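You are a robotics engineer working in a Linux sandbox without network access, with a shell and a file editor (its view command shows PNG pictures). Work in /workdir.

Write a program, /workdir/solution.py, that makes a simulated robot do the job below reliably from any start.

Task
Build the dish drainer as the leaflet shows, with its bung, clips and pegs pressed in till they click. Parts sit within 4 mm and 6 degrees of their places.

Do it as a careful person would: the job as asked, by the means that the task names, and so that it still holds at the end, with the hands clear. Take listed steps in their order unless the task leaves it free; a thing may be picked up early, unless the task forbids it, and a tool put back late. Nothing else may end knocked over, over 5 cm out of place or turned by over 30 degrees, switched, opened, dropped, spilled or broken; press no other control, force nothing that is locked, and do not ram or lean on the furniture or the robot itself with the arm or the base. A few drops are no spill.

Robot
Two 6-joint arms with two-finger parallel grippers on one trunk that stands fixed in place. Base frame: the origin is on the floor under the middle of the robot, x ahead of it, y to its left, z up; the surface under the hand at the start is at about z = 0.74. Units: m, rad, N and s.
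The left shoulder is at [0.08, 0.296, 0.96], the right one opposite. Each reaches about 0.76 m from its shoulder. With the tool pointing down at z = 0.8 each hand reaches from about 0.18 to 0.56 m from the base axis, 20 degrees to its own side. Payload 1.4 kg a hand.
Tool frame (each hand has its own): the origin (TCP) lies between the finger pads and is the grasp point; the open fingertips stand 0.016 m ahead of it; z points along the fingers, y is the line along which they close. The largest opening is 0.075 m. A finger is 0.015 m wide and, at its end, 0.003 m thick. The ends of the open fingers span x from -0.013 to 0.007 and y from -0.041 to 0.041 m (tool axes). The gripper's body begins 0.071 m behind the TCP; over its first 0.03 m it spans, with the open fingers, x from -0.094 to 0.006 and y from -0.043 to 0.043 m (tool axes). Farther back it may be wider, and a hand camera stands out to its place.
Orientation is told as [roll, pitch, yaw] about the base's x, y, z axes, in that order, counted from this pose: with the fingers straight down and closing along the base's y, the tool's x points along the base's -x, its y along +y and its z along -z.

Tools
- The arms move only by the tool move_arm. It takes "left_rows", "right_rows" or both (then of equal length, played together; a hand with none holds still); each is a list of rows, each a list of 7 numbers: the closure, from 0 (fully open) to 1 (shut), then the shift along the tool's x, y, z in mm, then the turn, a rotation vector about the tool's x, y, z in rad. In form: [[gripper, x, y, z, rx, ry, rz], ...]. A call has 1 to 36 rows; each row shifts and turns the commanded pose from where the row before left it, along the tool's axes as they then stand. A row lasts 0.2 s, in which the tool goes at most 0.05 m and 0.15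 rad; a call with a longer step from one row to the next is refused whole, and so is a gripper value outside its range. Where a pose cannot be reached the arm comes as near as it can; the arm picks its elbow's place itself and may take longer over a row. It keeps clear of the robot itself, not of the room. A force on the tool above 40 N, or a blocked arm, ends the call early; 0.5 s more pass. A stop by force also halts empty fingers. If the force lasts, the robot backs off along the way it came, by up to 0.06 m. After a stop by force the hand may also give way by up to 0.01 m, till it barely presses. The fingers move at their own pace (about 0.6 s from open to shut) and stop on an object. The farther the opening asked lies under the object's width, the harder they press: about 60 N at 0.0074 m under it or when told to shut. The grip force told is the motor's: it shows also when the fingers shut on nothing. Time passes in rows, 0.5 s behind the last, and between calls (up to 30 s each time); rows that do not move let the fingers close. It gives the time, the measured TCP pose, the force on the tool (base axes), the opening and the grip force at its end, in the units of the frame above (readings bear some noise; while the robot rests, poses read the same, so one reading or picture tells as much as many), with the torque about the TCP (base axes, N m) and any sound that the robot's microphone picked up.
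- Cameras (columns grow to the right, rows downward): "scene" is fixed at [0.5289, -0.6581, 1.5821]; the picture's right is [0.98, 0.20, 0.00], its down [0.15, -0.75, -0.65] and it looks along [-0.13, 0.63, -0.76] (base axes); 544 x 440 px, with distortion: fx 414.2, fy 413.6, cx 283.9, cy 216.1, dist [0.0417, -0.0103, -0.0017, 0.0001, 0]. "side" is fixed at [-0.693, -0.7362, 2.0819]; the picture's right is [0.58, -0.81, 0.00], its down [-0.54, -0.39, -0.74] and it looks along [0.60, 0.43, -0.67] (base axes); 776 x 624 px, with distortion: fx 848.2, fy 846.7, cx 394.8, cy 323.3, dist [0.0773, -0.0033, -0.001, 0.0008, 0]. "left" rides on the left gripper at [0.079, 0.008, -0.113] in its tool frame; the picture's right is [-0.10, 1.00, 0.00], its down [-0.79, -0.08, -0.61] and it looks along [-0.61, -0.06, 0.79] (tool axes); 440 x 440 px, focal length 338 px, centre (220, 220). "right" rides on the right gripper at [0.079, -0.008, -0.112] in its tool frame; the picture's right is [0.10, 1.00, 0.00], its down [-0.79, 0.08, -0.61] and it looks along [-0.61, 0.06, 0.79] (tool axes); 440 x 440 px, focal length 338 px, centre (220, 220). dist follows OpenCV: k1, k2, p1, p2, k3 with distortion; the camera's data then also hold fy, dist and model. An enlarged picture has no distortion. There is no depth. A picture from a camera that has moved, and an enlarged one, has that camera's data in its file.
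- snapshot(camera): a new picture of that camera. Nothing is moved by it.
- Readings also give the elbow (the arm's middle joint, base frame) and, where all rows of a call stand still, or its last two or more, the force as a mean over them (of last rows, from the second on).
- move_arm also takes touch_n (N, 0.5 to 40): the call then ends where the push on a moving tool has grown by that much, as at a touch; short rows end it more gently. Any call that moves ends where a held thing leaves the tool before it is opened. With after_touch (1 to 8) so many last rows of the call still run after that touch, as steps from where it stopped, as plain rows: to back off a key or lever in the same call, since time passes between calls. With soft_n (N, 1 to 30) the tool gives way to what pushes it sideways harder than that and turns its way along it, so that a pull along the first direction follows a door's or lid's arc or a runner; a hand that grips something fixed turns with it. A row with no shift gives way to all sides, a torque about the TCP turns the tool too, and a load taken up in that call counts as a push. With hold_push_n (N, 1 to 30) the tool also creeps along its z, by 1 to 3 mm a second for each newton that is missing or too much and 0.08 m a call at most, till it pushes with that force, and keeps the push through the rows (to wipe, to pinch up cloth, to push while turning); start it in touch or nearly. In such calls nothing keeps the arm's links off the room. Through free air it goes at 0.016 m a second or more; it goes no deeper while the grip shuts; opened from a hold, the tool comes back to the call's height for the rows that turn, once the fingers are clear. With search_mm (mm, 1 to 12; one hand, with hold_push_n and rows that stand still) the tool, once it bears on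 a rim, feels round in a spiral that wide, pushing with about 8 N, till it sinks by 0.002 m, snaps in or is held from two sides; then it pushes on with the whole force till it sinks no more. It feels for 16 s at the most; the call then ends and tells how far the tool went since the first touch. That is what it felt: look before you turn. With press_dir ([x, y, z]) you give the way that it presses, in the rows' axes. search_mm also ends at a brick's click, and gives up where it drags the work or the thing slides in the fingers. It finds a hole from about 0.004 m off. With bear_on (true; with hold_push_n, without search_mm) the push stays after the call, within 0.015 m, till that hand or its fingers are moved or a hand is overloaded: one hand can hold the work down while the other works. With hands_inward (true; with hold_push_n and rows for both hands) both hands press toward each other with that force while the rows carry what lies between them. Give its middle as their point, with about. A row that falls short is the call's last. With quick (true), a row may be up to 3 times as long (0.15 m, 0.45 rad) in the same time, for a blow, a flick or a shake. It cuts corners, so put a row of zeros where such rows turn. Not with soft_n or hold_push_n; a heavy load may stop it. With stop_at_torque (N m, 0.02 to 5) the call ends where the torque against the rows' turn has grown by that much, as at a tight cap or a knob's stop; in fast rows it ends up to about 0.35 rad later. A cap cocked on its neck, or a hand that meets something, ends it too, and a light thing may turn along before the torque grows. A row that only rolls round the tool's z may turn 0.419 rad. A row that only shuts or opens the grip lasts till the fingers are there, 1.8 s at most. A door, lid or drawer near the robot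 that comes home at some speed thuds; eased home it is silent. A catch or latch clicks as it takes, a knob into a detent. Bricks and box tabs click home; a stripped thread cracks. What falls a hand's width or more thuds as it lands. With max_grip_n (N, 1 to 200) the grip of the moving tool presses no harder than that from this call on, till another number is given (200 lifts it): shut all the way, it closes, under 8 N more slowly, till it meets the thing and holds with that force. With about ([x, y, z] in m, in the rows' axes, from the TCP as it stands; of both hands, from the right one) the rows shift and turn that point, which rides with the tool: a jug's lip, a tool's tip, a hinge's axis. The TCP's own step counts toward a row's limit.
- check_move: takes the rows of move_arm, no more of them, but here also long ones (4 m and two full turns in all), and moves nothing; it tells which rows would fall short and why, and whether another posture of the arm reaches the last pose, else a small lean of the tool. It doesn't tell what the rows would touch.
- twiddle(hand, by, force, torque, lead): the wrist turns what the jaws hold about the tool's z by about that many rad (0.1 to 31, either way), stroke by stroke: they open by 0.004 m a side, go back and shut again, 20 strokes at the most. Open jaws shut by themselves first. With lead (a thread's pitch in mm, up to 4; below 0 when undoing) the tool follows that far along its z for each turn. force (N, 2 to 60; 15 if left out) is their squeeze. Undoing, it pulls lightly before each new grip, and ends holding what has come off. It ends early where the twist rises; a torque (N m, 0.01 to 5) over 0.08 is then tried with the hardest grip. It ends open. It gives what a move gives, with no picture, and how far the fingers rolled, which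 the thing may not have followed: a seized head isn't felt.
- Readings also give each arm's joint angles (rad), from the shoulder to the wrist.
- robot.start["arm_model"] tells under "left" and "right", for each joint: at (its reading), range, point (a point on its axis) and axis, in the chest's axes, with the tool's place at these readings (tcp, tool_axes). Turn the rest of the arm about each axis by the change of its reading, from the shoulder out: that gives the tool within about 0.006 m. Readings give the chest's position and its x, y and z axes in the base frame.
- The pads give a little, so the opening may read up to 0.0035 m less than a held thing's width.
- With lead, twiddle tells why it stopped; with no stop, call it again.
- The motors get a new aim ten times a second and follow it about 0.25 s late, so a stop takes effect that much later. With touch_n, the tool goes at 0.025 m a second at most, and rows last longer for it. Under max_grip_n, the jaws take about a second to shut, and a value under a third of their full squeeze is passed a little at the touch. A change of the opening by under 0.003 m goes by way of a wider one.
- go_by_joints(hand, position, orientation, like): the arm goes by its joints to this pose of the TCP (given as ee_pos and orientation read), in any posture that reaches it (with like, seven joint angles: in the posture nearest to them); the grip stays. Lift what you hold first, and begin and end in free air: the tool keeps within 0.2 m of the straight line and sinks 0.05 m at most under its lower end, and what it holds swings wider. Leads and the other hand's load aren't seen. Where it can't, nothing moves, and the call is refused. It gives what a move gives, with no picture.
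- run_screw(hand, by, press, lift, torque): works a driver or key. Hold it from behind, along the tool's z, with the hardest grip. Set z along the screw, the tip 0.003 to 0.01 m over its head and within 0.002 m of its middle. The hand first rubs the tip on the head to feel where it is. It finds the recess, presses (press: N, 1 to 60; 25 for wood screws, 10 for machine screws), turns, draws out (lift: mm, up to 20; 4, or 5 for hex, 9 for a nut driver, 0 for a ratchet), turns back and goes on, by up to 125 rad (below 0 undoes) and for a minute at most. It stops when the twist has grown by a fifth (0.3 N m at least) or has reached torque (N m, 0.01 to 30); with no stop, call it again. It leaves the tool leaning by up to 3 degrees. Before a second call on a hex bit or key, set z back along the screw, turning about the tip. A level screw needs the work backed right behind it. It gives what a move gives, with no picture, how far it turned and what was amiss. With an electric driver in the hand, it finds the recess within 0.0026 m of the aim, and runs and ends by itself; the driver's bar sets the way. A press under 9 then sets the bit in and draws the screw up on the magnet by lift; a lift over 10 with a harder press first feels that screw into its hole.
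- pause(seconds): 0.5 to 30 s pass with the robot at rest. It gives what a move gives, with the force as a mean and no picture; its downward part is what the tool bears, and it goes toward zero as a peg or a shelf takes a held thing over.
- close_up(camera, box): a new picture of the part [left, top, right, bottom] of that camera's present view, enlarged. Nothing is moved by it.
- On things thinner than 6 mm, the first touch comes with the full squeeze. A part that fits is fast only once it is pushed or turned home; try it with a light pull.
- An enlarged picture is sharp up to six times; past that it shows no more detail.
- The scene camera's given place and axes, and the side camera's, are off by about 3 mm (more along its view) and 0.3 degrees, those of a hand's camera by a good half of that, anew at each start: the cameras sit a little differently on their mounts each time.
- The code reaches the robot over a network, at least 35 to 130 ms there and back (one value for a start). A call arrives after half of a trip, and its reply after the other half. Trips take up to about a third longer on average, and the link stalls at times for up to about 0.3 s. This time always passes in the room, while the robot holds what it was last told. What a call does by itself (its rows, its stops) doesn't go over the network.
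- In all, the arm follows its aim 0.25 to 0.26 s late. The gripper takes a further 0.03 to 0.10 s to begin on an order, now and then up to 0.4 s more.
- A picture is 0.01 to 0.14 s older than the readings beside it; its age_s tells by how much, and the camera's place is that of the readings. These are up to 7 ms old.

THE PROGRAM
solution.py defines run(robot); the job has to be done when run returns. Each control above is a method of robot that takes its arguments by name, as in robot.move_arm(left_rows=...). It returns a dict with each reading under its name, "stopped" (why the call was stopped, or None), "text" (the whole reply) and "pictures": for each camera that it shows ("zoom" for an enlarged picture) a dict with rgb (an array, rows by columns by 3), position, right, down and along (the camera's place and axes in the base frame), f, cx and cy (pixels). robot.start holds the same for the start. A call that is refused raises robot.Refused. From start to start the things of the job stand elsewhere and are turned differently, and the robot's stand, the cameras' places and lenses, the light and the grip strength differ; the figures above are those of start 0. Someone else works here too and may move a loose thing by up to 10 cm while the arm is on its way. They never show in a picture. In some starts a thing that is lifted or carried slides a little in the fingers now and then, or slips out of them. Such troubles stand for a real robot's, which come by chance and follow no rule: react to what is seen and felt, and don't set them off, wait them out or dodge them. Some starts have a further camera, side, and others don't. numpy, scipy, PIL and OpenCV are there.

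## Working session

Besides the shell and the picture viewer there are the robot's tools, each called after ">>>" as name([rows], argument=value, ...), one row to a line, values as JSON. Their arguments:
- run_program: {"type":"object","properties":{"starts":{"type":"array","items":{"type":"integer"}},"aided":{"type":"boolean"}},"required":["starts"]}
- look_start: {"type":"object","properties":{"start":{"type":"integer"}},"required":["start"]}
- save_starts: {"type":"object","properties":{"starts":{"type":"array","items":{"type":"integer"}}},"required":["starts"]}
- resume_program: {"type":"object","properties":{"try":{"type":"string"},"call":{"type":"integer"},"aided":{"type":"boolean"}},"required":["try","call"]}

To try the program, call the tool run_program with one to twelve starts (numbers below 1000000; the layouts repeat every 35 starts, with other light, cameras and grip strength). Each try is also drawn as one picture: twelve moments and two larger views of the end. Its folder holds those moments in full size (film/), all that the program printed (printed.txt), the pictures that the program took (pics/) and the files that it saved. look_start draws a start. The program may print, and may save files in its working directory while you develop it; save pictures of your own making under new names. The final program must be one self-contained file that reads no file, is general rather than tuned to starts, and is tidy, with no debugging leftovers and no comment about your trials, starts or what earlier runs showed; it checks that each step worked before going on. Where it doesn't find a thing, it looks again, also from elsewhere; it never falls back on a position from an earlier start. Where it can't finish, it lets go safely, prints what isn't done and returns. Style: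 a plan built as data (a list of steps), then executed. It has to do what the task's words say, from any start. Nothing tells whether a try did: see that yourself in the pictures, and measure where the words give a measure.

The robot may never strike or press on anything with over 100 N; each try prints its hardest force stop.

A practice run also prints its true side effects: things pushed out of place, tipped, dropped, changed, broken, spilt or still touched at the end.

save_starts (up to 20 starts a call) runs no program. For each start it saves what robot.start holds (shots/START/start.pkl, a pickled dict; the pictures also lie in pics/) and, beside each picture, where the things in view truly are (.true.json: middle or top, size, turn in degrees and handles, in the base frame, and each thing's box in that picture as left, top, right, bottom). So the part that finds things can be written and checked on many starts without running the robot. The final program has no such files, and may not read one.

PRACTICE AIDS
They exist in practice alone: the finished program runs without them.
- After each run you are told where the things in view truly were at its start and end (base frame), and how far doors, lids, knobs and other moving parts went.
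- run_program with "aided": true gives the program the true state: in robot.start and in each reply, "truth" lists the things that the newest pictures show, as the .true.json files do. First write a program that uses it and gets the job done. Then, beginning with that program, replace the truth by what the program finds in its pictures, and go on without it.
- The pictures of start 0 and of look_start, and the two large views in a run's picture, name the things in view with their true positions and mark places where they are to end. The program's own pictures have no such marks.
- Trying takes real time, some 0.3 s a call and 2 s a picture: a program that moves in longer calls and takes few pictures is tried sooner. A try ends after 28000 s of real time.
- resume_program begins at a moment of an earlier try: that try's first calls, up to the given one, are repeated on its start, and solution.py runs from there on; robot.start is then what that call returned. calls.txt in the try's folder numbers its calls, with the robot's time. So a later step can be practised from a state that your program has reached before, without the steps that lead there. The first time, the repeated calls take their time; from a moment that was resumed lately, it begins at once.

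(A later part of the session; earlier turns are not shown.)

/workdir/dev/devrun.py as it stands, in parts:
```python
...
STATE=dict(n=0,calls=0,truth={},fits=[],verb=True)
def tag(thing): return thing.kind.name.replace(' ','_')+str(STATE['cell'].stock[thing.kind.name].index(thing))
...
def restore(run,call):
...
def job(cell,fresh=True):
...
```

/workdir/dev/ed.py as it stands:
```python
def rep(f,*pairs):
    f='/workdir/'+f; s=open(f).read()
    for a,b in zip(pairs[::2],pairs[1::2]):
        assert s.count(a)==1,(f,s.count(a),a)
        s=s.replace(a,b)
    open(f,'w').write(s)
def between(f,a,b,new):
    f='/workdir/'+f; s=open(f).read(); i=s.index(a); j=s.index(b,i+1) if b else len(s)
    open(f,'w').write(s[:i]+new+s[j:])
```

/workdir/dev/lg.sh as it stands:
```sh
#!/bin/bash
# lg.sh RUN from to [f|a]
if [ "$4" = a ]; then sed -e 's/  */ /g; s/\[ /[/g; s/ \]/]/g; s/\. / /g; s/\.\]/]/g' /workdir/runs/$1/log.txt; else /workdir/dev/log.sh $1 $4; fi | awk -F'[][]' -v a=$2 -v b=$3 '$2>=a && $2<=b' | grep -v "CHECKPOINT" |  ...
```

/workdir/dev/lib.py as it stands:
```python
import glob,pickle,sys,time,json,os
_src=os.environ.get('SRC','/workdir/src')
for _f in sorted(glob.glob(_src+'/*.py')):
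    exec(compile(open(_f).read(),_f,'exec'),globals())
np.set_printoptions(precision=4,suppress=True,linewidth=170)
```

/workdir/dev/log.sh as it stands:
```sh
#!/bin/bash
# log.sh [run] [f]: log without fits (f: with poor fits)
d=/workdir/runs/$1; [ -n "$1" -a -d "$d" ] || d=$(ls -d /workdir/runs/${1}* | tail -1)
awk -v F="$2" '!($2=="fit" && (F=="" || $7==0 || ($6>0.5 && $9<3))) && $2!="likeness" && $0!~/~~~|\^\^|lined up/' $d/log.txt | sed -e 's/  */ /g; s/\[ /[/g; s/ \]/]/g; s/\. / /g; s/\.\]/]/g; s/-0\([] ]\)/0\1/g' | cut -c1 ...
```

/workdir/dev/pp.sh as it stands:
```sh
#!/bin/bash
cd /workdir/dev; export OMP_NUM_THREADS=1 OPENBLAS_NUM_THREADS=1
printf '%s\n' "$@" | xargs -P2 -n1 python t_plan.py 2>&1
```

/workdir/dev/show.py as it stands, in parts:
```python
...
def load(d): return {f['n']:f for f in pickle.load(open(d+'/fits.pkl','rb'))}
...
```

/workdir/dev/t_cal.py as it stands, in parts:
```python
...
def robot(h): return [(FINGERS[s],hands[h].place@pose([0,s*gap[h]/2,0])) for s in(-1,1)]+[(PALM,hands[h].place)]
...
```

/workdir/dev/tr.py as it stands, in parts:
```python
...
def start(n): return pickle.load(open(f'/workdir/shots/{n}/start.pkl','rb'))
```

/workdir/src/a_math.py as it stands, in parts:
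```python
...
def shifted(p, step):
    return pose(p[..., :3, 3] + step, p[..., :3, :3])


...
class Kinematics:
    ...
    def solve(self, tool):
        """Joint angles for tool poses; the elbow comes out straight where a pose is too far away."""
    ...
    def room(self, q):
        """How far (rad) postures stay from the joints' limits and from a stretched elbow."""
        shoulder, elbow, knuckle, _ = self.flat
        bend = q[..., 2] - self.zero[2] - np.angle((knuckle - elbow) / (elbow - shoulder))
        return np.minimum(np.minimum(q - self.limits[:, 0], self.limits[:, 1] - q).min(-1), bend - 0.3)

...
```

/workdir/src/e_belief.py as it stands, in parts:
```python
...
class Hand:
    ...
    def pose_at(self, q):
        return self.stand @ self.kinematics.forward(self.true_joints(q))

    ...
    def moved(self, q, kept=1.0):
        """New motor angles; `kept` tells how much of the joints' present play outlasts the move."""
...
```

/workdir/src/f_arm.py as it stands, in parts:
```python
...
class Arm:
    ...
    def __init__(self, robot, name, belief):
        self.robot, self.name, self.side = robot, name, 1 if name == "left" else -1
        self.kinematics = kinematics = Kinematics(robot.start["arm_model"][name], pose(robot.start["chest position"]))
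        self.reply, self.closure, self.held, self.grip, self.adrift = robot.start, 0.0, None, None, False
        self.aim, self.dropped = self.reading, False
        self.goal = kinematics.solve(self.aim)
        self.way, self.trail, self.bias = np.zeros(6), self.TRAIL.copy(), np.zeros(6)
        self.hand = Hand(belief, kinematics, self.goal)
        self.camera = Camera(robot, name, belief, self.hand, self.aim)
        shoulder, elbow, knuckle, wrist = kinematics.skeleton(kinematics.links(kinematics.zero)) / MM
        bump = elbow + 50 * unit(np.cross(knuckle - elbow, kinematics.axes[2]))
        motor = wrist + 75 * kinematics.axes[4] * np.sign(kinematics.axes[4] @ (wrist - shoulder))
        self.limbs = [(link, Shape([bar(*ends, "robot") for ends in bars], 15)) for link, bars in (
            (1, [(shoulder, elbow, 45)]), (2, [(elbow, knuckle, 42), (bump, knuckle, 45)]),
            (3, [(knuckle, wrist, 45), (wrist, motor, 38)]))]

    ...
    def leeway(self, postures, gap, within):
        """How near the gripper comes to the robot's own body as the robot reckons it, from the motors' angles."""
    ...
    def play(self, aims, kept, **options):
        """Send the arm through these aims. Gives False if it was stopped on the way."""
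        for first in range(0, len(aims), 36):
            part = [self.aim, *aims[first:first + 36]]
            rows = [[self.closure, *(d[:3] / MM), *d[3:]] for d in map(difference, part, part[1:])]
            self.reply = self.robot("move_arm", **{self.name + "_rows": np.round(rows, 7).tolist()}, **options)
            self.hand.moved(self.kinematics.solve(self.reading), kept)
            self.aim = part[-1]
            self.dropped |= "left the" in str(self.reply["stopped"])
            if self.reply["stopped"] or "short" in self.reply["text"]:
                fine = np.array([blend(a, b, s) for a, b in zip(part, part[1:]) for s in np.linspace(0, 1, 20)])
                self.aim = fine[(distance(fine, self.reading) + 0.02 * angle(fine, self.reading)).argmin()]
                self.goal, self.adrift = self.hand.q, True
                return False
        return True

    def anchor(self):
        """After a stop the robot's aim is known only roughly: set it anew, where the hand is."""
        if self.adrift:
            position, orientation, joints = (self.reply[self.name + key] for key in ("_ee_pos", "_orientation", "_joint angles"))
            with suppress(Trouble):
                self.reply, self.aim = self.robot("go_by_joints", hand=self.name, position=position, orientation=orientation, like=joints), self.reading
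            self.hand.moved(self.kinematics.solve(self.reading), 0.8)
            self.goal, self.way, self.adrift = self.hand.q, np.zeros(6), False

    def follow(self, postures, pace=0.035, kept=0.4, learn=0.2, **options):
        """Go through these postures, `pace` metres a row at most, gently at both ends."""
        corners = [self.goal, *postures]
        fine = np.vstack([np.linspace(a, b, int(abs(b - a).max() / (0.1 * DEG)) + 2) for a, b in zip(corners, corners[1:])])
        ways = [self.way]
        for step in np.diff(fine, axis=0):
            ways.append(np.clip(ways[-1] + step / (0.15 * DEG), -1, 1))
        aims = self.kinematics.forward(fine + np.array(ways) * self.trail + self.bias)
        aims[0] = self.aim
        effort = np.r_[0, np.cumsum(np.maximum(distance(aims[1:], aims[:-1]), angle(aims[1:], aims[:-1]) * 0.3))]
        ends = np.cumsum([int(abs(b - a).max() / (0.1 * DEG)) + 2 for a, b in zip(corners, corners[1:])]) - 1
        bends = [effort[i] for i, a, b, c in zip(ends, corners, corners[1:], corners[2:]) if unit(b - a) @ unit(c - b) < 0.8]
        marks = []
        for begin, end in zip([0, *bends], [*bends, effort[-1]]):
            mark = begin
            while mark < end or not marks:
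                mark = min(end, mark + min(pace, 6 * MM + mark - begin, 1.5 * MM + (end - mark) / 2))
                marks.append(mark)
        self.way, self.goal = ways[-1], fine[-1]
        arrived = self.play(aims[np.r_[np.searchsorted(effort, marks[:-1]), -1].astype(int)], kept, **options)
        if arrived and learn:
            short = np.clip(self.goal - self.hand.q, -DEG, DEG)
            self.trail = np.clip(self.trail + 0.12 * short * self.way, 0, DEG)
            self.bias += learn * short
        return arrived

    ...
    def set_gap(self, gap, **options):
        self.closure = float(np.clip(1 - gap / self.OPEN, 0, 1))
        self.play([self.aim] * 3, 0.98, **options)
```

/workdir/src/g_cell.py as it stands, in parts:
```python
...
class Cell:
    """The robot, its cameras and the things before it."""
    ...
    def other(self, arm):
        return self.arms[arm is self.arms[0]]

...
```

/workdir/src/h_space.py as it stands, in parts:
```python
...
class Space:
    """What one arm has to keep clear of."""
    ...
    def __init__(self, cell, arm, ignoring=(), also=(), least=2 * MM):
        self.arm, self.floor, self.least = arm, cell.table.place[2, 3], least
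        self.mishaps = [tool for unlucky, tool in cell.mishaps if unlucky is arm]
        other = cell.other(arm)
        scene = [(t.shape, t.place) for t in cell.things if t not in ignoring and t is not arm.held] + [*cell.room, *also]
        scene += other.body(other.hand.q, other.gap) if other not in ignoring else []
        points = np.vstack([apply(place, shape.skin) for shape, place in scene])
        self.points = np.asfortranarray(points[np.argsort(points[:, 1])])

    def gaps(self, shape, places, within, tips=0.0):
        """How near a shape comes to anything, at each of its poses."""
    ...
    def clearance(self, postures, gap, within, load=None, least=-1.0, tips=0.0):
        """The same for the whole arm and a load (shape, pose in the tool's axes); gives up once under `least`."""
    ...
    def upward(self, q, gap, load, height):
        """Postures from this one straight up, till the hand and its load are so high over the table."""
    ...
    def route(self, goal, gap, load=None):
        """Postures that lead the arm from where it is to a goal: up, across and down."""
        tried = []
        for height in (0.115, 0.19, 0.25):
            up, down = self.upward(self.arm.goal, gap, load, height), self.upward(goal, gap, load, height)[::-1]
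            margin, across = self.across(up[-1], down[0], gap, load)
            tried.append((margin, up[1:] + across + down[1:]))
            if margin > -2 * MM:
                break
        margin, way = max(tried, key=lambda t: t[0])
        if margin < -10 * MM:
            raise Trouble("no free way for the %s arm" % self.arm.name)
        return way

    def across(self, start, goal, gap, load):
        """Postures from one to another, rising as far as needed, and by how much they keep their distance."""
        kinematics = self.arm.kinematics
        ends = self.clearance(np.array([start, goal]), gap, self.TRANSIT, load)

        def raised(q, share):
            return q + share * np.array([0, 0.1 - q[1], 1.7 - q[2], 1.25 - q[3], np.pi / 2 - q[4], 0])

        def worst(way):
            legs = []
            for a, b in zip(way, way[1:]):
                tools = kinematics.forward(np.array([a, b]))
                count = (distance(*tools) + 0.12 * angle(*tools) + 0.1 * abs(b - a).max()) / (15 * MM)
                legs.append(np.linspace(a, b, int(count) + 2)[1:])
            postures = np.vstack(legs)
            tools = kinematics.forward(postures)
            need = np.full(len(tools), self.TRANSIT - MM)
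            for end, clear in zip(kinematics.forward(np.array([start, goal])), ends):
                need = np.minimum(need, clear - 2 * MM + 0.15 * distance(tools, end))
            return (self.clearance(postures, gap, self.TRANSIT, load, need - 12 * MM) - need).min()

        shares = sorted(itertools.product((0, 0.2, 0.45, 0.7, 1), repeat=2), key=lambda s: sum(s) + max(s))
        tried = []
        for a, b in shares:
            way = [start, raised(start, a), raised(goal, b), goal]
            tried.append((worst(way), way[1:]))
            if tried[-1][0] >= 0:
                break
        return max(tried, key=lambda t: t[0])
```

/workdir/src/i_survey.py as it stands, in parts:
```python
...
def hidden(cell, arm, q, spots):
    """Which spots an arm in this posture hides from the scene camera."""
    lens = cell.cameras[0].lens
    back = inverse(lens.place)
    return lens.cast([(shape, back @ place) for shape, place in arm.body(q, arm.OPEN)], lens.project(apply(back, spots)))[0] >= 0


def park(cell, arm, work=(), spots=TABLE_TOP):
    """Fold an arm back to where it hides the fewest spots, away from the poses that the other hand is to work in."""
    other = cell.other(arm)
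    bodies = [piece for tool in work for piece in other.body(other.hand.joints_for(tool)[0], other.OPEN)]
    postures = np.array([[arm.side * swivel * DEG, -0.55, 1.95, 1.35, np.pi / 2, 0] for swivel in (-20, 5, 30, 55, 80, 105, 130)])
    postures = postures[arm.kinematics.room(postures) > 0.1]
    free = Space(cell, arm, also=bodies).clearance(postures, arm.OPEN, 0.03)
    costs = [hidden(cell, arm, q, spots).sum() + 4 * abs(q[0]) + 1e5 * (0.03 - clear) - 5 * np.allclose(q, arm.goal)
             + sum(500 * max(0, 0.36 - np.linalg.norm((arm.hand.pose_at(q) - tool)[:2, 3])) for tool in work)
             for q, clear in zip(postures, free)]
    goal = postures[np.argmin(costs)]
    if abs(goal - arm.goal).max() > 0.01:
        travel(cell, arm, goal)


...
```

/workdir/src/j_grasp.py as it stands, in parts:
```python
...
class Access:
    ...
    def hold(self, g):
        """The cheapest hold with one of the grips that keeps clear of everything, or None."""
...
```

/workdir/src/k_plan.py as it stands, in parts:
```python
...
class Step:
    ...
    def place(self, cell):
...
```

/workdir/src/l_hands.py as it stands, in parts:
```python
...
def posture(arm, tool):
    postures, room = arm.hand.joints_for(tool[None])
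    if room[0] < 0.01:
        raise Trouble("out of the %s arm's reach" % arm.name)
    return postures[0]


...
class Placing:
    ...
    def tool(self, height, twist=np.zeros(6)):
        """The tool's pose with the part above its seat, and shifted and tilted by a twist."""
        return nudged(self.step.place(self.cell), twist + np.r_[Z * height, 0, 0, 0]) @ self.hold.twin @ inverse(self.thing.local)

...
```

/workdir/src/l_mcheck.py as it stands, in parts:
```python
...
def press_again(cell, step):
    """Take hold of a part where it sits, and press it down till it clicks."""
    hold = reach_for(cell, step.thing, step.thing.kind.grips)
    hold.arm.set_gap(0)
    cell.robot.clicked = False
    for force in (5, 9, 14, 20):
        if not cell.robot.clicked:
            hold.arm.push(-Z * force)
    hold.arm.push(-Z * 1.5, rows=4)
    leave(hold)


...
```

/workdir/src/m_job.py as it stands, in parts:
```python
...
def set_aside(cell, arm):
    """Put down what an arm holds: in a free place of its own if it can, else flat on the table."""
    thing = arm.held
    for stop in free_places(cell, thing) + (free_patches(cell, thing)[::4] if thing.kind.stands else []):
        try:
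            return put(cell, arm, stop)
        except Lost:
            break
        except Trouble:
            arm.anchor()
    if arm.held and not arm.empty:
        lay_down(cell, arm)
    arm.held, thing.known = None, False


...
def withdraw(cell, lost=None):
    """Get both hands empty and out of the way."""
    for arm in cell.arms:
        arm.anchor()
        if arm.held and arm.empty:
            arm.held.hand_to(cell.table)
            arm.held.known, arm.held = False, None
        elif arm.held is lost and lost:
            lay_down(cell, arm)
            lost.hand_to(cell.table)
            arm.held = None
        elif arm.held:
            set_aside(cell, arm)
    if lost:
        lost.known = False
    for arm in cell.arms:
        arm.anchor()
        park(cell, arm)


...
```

```bash
cd /workdir; dev/lg.sh 033_start15 600 999 a | grep -av "fit " | cut -c1-110 | head -50
```

```text
[625] press again long_clip0
[633] >> ['heard: snap']
[637] >> ['stopped in row 3 (right hand): the arm was blocked; the commanded pose is now the measured one']
[640] ===== divider0 right cost 7.2 [0 -13 32] lean 38 handover
[648] at grip [48.9 12.9 4.4] [-9.1 8 -10.5] short 0.0
[650] at grip [46.7 15.8 3.4] [-8.7 7.5 -10.6] short 0.0
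[652] at grip [45.5 15.8 2.2] [-8.2 7.7 -10.1] short 0.0
[653] closed gap 0.0 35.2 [48.5 16 -0.4] [-8.1 9 -10.4]
[658] TROUBLE the divider is not in the hand
[661] >> ['stopped in row 28 (right hand): touch']
[669] missing []
[669] ===== divider0 right cost 7.1 [0 0 94] lean 59 
[676] at grip [15.5 14.7 1.6] [-2 3 2.2] short 0.0
[678] at grip [16.7 14.8 -0.8] [-1.6 3.5 2] short 0.0
[680] at grip [10.5 12.5 -5.8] [-0 -1.7 -1.1] short 0.0
[681] closed gap 0.0 39.8 [9.9 11.6 -5.6] [0.1 -1.9 -0.5]
[682] TROUBLE the divider is not gripped
[687] missing []
[687] ===== divider0 right cost 7.3 [0 -13 68] lean 49 handover
[694] at grip [-1.8 -7.8 0.4] [1.8 -1.3 2.8] short 0.0
[696] at grip [0.7 -3.9 -0.6] [0.5 -0.5 1.4] short 0.0
[698] at grip [0.4 -3.6 -0.2] [0.5 -0.4 0.8] short 0.0
[699] closed gap 2.1 52.5 [-0.4 -1.7 0.3] [-0 -0.5 0.4]
[701] in hand [0.1 -0 -0.2] [0 0.4 -0] gap 2.1
[706] in hand [3.1 -0.1 -0.2] [0.1 -0.4 0.2] gap 2.1
[707] TROUBLE no free way for the left arm
[714] line up [-0.8 -0.6 21.8] [0 -0.3 -0.2]
[717] line up [2.1 -0.3 23.5] [0.1 -0.3 -0.1]
[720] line up [-0.1 0.9 21.8] [0.3 -0.1 0.1]
[722] down [-0.5 1.8 -1.8] [0.5 -0 0.2]
[725] home? True 1.0 -0.9 [-0.5 0.8 -1] [0.1 -0 0.1]
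[729] left True 0.7 1.0 [0.2 -0.6 0.9] [-0.2 0.1 -0.2]
[731] missing []
[731] ===== divider0 right cost 6.7 [0 0 94] lean 60 
[738] at grip [-1.5 0.3 0.3] [0 -0.2 0.2] short 0.0
[739] closed gap 37.6 51.8 [-2.1 0 0.4] [0 -0.1 0.1]
[741] in hand [2.4 -0 -0.7] [0.1 -0.1 -0.2] gap 37.6
[748] line up [2.6 1.2 93.8] [12.7 -12.6 -0.1]
[751] line up [1.8 1.6 92.1] [12.2 -12.2 -0.1]
[753] rest [-0.5 0.6 75.5] [11.8 -11.8 -0.1]
[754] drawn [-0.4 -2 75.2] [11.9 -12.1 -0.7]
[755] righted [-6.1 -1.8 53.6] [-0.4 1.8 0]
[756] eased [-5.5 -1.8 54] [-0.4 1.8 -0.2]
[757] down [-3.4 -0.4 -1.1] [-0 0.9 0.2]
[760] home? True 0.7 0.6 [0.3 -0.6 0.6] [0.1 -0.5 0]
[764] left True 3.3 1.3 [-5.9 -0.7 1.3] [0.2 3.4 2.6]
[767] lean [-0.6 -0.1 0.2]
[769] lean [-0.6 -1 0.2]
[769] UNDONE [] []
[769] real time 374 cpu 26
```

```bash
cd /workdir; dev/lg.sh 033_start15 625 648 a | cut -c1-140 | head -30; sed -n 626,645p runs/033_start15/calls.txt | tr '\n' ';'; ls runs/033_start15/pics | head -20; ls runs/033_start15/film
```

```text
[625] press again long_clip0
[630] fit 656 right tray0 0.00 0 sur 0.0 e0.00 [0 0 0] [0 0 0]
[630] fit 657 right long_clip0 0.77 317 sur 1.4 e0.40 [1.3 -1.6 0.2] [0 -0.1 -0.4]
[633] >> ['heard: snap']
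[637] >> ['stopped in row 3 (right hand): the arm was blocked; the commanded pose is now the measured one']
[640] ===== divider0 right cost 7.2 [0 -13 32] lean 38 handover
[645] fit 658 right divider0 0.76 226 sur 1.6 e0.79 [1.4 -2.6 1] [-0.1 -0.3 0.6]
[648] fit 659 right divider0 0.77 220 sur 1.1 e0.30 [-0.1 0 -0.6] [-0 0.2 -0.3]
[648] at grip [48.9 12.9 4.4] [-9.1 8 -10.5] short 0.0
626 936.7 s move_arm;627 937.9 s move_arm;628 945.7 s move_arm;629 947.6 s move_arm;630 947.7 s close_up;631 949.5 s move_arm;632 951.1 s move_arm;633 952.4 s move_arm;634 953.6 s move_arm;635 954.7 s move_arm;636 955.9 s move_arm;637 957.5 s move_arm;638 959.3 s move_arm;639 960.6 s move_arm;640 963.0 s move_arm;641 972.0 s move_arm;642 973.2 s move_arm;643 981.4 s move_arm;644 983.1 s move_arm;645 983.2 s close_up;679_zoom.json
679_zoom.png
685_zoom.json
685_zoom.png
700_zoom.json
700_zoom.png
703_right.json
703_right.png
706_right.json
706_right.png
708_right.json
708_right.png
711_right.json
711_right.png
712_right.json
712_right.png
713_zoom.json
713_zoom.png
714_zoom.json
714_zoom.png
00_0s.png
01_39s.png
02_78s.png
03_133s.png
04_198s.png
05_283s.png
06_397s.png
07_551s.png
08_717s.png
09_890s.png
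10_1040s.png
11_1182s.png
```

```bash
cd /workdir; python - <<'E'
import sys; sys.path.insert(0,'dev')
from ed import *
between('src/f_arm.py','''            if self.reply["stopped"] or "short"''','    def follow(','''            if self.reply["stopped"] or "short" in self.reply["text"]:
                self.anchor()
                return False
        return True

    def anchor(self):
        """After a stop the robot's aim is known only roughly: set it anew, where the hand is."""
        position, orientation, joints = (self.reply[self.name + key] for key in ("_ee_pos", "_orientation", "_joint angles"))
        self.aim = self.reading
        with suppress(Trouble):
            self.reply = self.robot("go_by_joints", hand=self.name, position=position, orientation=orientation, like=joints)
        self.hand.moved(self.kinematics.solve(self.reading), 0.8)
        self.goal, self.way = self.hand.q, np.zeros(6)

''')
rep('src/f_arm.py','self.reply, self.closure, self.held, self.grip, self.adrift = robot.start, 0.0, None, None, False','self.reply, self.closure, self.held, self.grip = robot.start, 0.0, None, None')
rep('src/l_mcheck.py','''    hold.arm.set_gap(0)
    cell.robot.clicked = False
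    for force in (5, 9, 14, 20):''','''    cell.robot.clicked = False
    hold.arm.set_gap(0)
    for force in (5, 9, 14):''')
rep('src/m_job.py','''        except Trouble:
            arm.anchor()
''','''        except Trouble:
            continue
''','''    for arm in cell.arms:
        arm.anchor()
        if arm.held and''','''    for arm in cell.arms:
        if arm.held and''','''        arm.anchor()
        park(cell, arm)''','''        park(cell, arm)''')
E
grep -n "anchor\|adrift" src/*.py; grep -a -h -A3 "hand out of reach" runs/032_start7/log.txt | head -5 | cut -c1-300; cd dev; cat > t_route.py <<'E'
from devrun import *
STATE['log']=sys.stdout
cell=restore(sys.argv[1],int(sys.argv[2])); arm,tool=cell.attempt
print(arm.name,arm.held and tag(arm.held),arm.hand.place[:3,3],(arm.goal/DEG).round(), 'other',(cell.other(arm).goal/DEG).round())
goal=posture(arm,shifted(tool,-tool[:3,2]*.045) if not arm.held else shifted(tool,Z*(arm.held.kind.sunk+.02))); print('goal',tool[:3,3],(goal/DEG).round())
sp=Space(cell,arm); load=arm.held and (arm.held.shape,arm.held.local); gap=arm.gap
for h in (.115,.19,.25):
    up,down=sp.upward(arm.goal,gap,load,h),sp.upward(goal,gap,load,h); m,way=sp.across(up[-1],down[-1],gap,load); print(h,len(up),len(down),'%.1f'%(m*1e3))
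W=[up[-1]]+way
for q in np.vstack([np.linspace(a,b,6)[:-1] for a,b in zip(W,W[1:])]+[W[-1:]]):
    body=arm.body(q[None],gap); pieces=([(load[0],body[2][1]@load[1])] if load else [])+body
    print(arm.hand.pose_at(q)[:3,3].round(2),[int(sp.gaps(s,p,.03)[0]*1e3) for s,p in pieces],int(arm.leeway(q[None],gap,.03)[0]*1e3))
E
python t_route.py 033_start15 707;  for a in "031_start12 732" "031_start12 784" "031_start10 658"; do python t_route.py $a | sed -n 3,5p; done
```

```text
src/f_arm.py:129:                self.anchor()
src/f_arm.py:133:    def anchor(self):
[117]    >> ['right hand out of reach, approached as far as the arm can: row 14 (row 14: the arm would meet the other arm; short by 0.004 m and 0.017 rad)']
[117] TROUBLE the right arm was stopped on its way
[117] CHECKPOINT trouble
[121]   fit 82 right holder0 0.69 500 sur 1.7 e0.31 [2.5 0.7 1.2] [-0.2 -0.3  0.1]
--
left None [-0.0514  0.1708  1.0408] [130. -32. 112.  77.  90.   0.] other [33. 25. 85. 65. 40. 92.]
goal [0.2973 0.0631 1.0516] [ 34. -23. 111.  45.  70. -15.]
0.115 1 1 -13.9
0.19 1 1 -13.9
0.25 1 1 -13.9
[-0.05  0.17  1.04] [30, 30, 30, 30, -32, 30, 30] 29
[-0.05  0.17  1.04] [30, 30, 30, 30, -32, 30, 30] 29
[-0.05  0.17  1.04] [30, 30, 30, 30, -32, 30, 30] 29
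[-0.05  0.17  1.04] [30, 30, 30, 30, -32, 30, 30] 29
[-0.05  0.17  1.04] [30, 30, 30, 30, -32, 30, 30] 29
[-0.05  0.17  1.04] [30, 30, 30, 30, -32, 30, 30] 29
[-0.02  0.12  1.05] [22, 17, 27, 30, -37, 30, 15] 26
[0.03 0.08 1.05] [9, 16, 15, 30, -38, 30, 30] 21
[0.11 0.05 1.06] [30, 30, 30, 30, -39, 30, 30] 29
[0.19 0.06 1.07] [30, 30, 30, 30, -36, 30, 30] 29
[0.28 0.09 1.08] [19, 19, 30, 30, -33, 30, 30] 29
[0.28 0.09 1.08] [19, 19, 30, 30, -33, 30, 30] 29
[0.28 0.09 1.08] [19, 19, 30, 30, -33, 30, 30] 29
[0.28 0.09 1.08] [19, 19, 30, 30, -33, 30, 30] 29
[0.28 0.09 1.08] [19, 19, 30, 30, -33, 30, 30] 29
[0.28 0.09 1.08] [19, 19, 30, 30, -33, 30, 30] 29
0.115 5 5 -10.6
0.19 7 7 -11.5
0.25 7 7 -12.0
0.115 1 1 -13.7
0.19 5 5 1.0
0.25 4 9 1.0
0.115 5 4 -10.5
0.19 9 4 -10.5
0.25 12 4 -10.5
```

```bash
cd /workdir/dev; cat t_park.py; python t_route.py 031_start12 732 | uniq; python t_route.py 031_start10 658 | uniq; python - <<'E'
from devrun import *
c=restore('033_start15',707); print(c.arms[0].kinematics.limits/DEG, c.extent)
E
```

```text
from devrun import *
STATE['log']=sys.stdout
class R:
    def __init__(s,n): s.start=pickle.load(open('/workdir/shots/%s/start.pkl'%n,'rb')); s.Refused=Exception
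for n in sorted(os.listdir('/workdir/shots'),key=int):
    cell=Cell(R(n)); lens=cell.cameras[0].lens; arm=cell.arms[1]
    spots = np.array([(x, y, TABLE_Z) for x in np.arange(0.2, 0.65, 0.04) for y in np.arange(-0.4, 0.55, 0.04)])
    pixels, back = lens.project(apply(inverse(lens.place), spots)), inverse(lens.place)
    postures = np.array([[arm.side * swivel * DEG, -0.55, 1.95, 1.35, np.pi / 2, 0] for swivel in (-25,5, 30, 55, 80,105,125)])
    print(n,lens.place[:3,3].round(2),len(cell.cameras),[int((lens.cast([(shape, back @ place) for shape, place in arm.body(q, arm.OPEN)], pixels)[0] >= 0).sum()) for q in postures], (Space(cell, arm).clearance(postures, arm.OPEN, 0.04)*1e3).round(), cell.extent.round(2).ravel())
print([j['range'] for j in cell.robot.start['arm_model']['right']['joints']] if 'joints' in cell.robot.start['arm_model']['right'] else cell.robot.start['arm_model']['right'].keys())
right pot0 [ 0.6746 -0.2764  0.842 ] [ 2. 54. 61. 20. 90.  1.] other [ 80. -32. 112.  77.  90.   0.]
goal [0.404  0.1304 0.8232] [ 60.  49.  64.  38. 123.  53.]
0.115 5 5 -10.6
0.19 7 7 -11.5
0.25 7 7 -12.0
[ 0.68 -0.28  0.96] [30, 30, 30, 30, 30, -37, 30, 30] 30
[ 0.64 -0.28  0.96] [30, 30, 30, 30, 30, -37, 30, 30] 30
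[ 0.6  -0.28  0.97] [30, 30, 30, 30, 30, -38, 30, 30] 30
[ 0.55 -0.28  0.97] [30, 30, 30, 30, 30, -39, 30, 30] 30
[ 0.5  -0.28  0.98] [30, 30, 30, 30, 30, -40, 30, 30] 30
[ 0.45 -0.28  0.98] [30, 30, 30, 30, 30, -40, 30, 30] 30
[ 0.42 -0.21  0.98] [30, 30, 30, 30, 30, -36, 30, 30] 30
[ 0.37 -0.15  0.98] [30, 30, 30, 30, 30, -37, 30, 30] 30
[ 0.31 -0.1   0.98] [30, 30, 30, 30, 30, -36, 30, 30] 29
[ 0.25 -0.06  0.98] [30, 30, 30, 30, 30, -33, 30, 30] 29
[ 0.19 -0.05  0.98] [28, 30, 30, 30, 30, -36, 30, 30] 29
[ 0.23 -0.    0.98] [30, 30, 30, 30, 30, -36, 30, 30] 29
[0.28 0.04 0.98] [30, 30, 30, 30, 30, -37, 30, 30] 29
[0.33 0.07 0.98] [30, 30, 30, 30, 30, -39, 30, 30] 29
[0.37 0.1  0.97] [19, 30, 30, 30, 30, -40, 30, 30] 29
[0.4  0.13 0.96] [10, 30, 30, 30, 30, -39, 30, 30] 30
right pot0 [ 0.3628 -0.3317  0.853 ] [ -4. -11. 158. -17.  97.  12.] other [ 55. -32. 112.  77.  90.   0.]
goal [0.5022 0.1305 0.8198] [ 51.  62.  49.  33. 124.  45.]
0.115 5 4 -10.5
0.19 9 4 -10.5
0.25 12 4 -10.5
[ 0.37 -0.33  1.05] [30, 30, 30, 30, 30, -34, 30, 30] 30
[ 0.37 -0.33  1.04] [30, 30, 30, 30, 30, -34, 30, 30] 30
[ 0.36 -0.33  1.04] [30, 30, 30, 30, 30, -34, 30, 30] 30
[ 0.36 -0.33  1.03] [30, 30, 30, 30, 30, -34, 30, 30] 30
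[ 0.36 -0.32  1.02] [30, 30, 30, 30, 30, -33, 30, 30] 30
[ 0.36 -0.32  1.01] [30, 30, 30, 30, 30, -33, 30, 30] 30
[ 0.42 -0.27  1.02] [30, 30, 30, 30, 30, -34, 30, 30] 30
[ 0.46 -0.19  1.01] [30, 30, 30, 30, 30, -37, 30, 30] 30
[ 0.49 -0.1   0.99] [13, 30, 30, 30, 30, -40, 30, 30] 30
[0.49 0.   0.97] [16, 30, 30, 30, 30, -40, 30, 30] 30
[0.46 0.11 0.93] [19, 30, 30, 30, 30, -36, 30, 30] 30
[0.47 0.11 0.92] [8, 30, 30, 30, 30, -36, 30, 30] 30
[0.48 0.12 0.92] [-1, 30, 30, 30, 30, -36, 30, 30] 30
[0.49 0.12 0.92] [0, 30, 30, 30, 30, -37, 30, 30] 30
[0.49 0.13 0.91] [4, 21, 30, 30, 30, -37, 30, 30] 30
[0.5  0.13 0.91] [7, 14, 30, 30, 30, -38, 30, 30] 30
[[-148.0002  173.    ]
 [ -88.      118.0001]
 [   2.0002  175.0002]
 [ -88.       88.    ]
 [   2.0002  178.0002]
 [-118.0001  118.0001]] [[ 0.235 -0.615]
 [ 0.945  0.58 ]]
```

```bash
cd /workdir/dev; cat > t_park.py <<'E'
from devrun import *
STATE['log']=sys.stdout
class R:
    def __init__(s,n): s.start=pickle.load(open('/workdir/shots/%s/start.pkl'%n,'rb')); s.Refused=Exception
SW=(-130,-100,-70,-45,-20,5,30,55,80,105,130)
for n in sorted(os.listdir('/workdir/shots'),key=int):
    cell=Cell(R(n)); lens=cell.cameras[0].lens; out=[]
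    for arm in cell.arms[::-1]:
        postures = np.array([[arm.side * s * DEG, -0.55, 1.95, 1.35, np.pi / 2, 0] for s in SW])
        out.append(' '.join('%3d'%hidden(cell,arm,q,TABLE_TOP).sum() for q in postures[(4 if arm.side>0 else 0):]))
    if int(n) in (0,1,2,3,4,9,14,16,17,20,22): print('%2s'%n,lens.place[:3,3].round(2),*out,sep=' | ')
for arm in cell.arms:
    postures = np.array([[arm.side * s * DEG, -0.55, 1.95, 1.35, np.pi / 2, 0] for s in SW]); print((Space(cell, arm).clearance(postures, arm.OPEN, 0.04)*1e3).round(),arm.kinematics.room(postures).round(2))
E
python t_park.py
```

```text
 0 | [ 0.53 -0.66  1.58] |   0   0   0   0   0   0   0   0   0   0   0 |   0   0   0   0   0   0   0
 1 | [0.46 0.65 1.7 ] |   0   0   0   0   0   0   0   0   0   0   0 |   0   0   0   0   0   0   0
 2 | [ 0.7  -0.61  1.58] |   0   0   0   0   0   0   0   0   0   0   0 |   0   0   0   0   0   0   0
 3 | [0.18 0.66 1.71] |   0   0   0   0   0   0   0   0   0   0   0 |  44  57  46  20   0   0   2
 4 | [-0.04 -0.82  1.79] |  49  31  38  73 101 105  97  81  43  27  47 |   0   0   0   1   1   0   0
 9 | [ 0.72 -0.6   1.64] |   0   0   0   0   0   0   0   0   0   0   0 |   0   0   0   0   0   0   0
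14 | [-0.69 -1.47  2.24] | 129 113  75  80 112 126 148 158 137  95  73 |   0   1   1   1   2   2   0
16 | [ 0.24 -0.93  1.98] |   0   0   0  18  32  31  18   4   0   0   0 |   0   0   0   0   0   0   0
17 | [ 0.45 -1.16  2.25] |   0   0   0   1   9   9   2   0   0   0   0 |   0   0   0   0   0   0   0
20 | [ 0.72 -0.71  1.48] |   0   0   0   0   0   0   0   0   0   0   0 |   0   0   0   0   0   0   0
22 | [ 0.49 -0.75  1.5 ] |   0   0   0   0   0   0   0   0   0   0   0 |   0   0   0   0   0   0   0
[34. 34. 34. 34. 34. 34. 34. 34. 34. 27. 34.] [0.19 0.19 0.19 0.19 0.19 0.19 0.19 0.19 0.19 0.19 0.19]
[36. 32. 36. 36. 36. 36. 36. 36. 36. 36. 36.] [0.19 0.19 0.19 0.19 0.19 0.19 0.19 0.19 0.19 0.19 0.19]
```

```bash
cd /workdir; python - <<'E'
import sys; sys.path.insert(0,'dev')
from ed import *
rep('src/i_survey.py','''    postures = np.array([[arm.side * swivel * DEG, -0.55, 1.95, 1.35, np.pi / 2, 0] for swivel in (-20, 5, 30, 55, 80, 105, 130)])
    postures = postures[arm.kinematics.room(postures) > 0.1]
''','''    inward = np.arange(-20 if arm.name == "left" else -95, 81, 25) * DEG  # the left arm has the wall beside it
    postures = np.array([[arm.side * swivel, -0.55, 1.95, 1.35, np.pi / 2, 0] for swivel in inward])
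''')
rep('src/h_space.py','self.across(up[-1], down[0], gap, load)','self.across(up[-1], down[0], gap, load, patience=80 * len(tried))',
'def across(self, start, goal, gap, load):','def across(self, start, goal, gap, load, patience):',
'''        return max(tried, key=lambda t: t[0])
''','''        margin, way = max(tried, key=lambda t: t[0])
        for _ in range(patience):
            if margin > -MM:
                break
            stops = way[:2] + self.random.normal(0, 0.25, (2, 6)) * self.random.uniform(0, 1, (2, 1)) ** 2
            changed = worst([start, *stops, goal]) if kinematics.room(stops).min() > 0.1 else -1
            if changed > margin:
                margin, way = changed, [*stops, goal]
        return margin, way
''',
'self.arm, self.floor, self.least = arm, cell.table.place[2, 3], least','self.arm, self.floor, self.least, self.random = arm, cell.table.place[2, 3], least, cell.random')
rep('dev/t_route.py',"m,way=sp.across(up[-1],down[-1],gap,load); print(h,len(up),len(down),'%.1f'%(m*1e3))","t0=time.time(); m,way=sp.across(up[-1],down[-1],gap,load,{.115:0,.19:80,.25:160}[h]); print(h,len(up),len(down),'%.1f'%(m*1e3),'%.1fs'%(time.time()-t0))")
E
cd dev; for a in "031_start12 732" "033_start15 707" "031_start10 658"; do python t_route.py $a | sed -n 3,5p; done
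```

```text
0.115 5 5 -10.6 0.4s
0.19 7 7 0.4 1.0s
0.25 7 7 0.1 1.0s
0.115 1 1 -13.9 0.2s
0.19 1 1 1.0 0.3s
0.25 1 1 0.1 0.3s
0.115 5 4 -10.5 0.4s
0.19 9 4 1.0 0.5s
0.25 12 4 -0.7 0.5s
```

```bash
cd /workdir; cat > solution.py <<'E'
import sys; sys.path.insert(0,'/workdir/dev')
from devrun import *
@wrap
def run(cell): job(cell)
E
cp solution.py dev/full.py; rm -rf runs/02[0-8]_*/v runs/01*/v runs/02[0-8]_*/ck*.pkl runs/032*/v; df -h . | tail -1; cd dev; LIM=14 ./pp.sh $(seq 0 23) | cut -c1-170 | grep -v "relays [0-5] [12]\?[0-9]s *$"
```

```text
/dev/vda        252G   24G   58G  29% /
   19 divider0 [ 0.38 -0.34] 16.0 l [ 0 13 94] lean 70 roll 0 op 23 via [0.49 0.07] skew 0 2s
17 [ 0.41 -0.06] relays 3 32s
   11 rod6 [0.77 0.38] 14.3 l [ 0 80  4] lean 46 roll -12 op 30 via [ 0.34 -0.01] skew 0 4s
   11 rod6 [0.76 0.32] 15.4 l [  0 -55   4] lean 36 roll 36 op 30 via [0.34 0.03] skew 0 5s 
   19 divider0 [ 0.4  -0.33] 15.5 l [ 0 13 94] lean 70 roll 0 op 23 via [0.49 0.07] skew 0 2s
```

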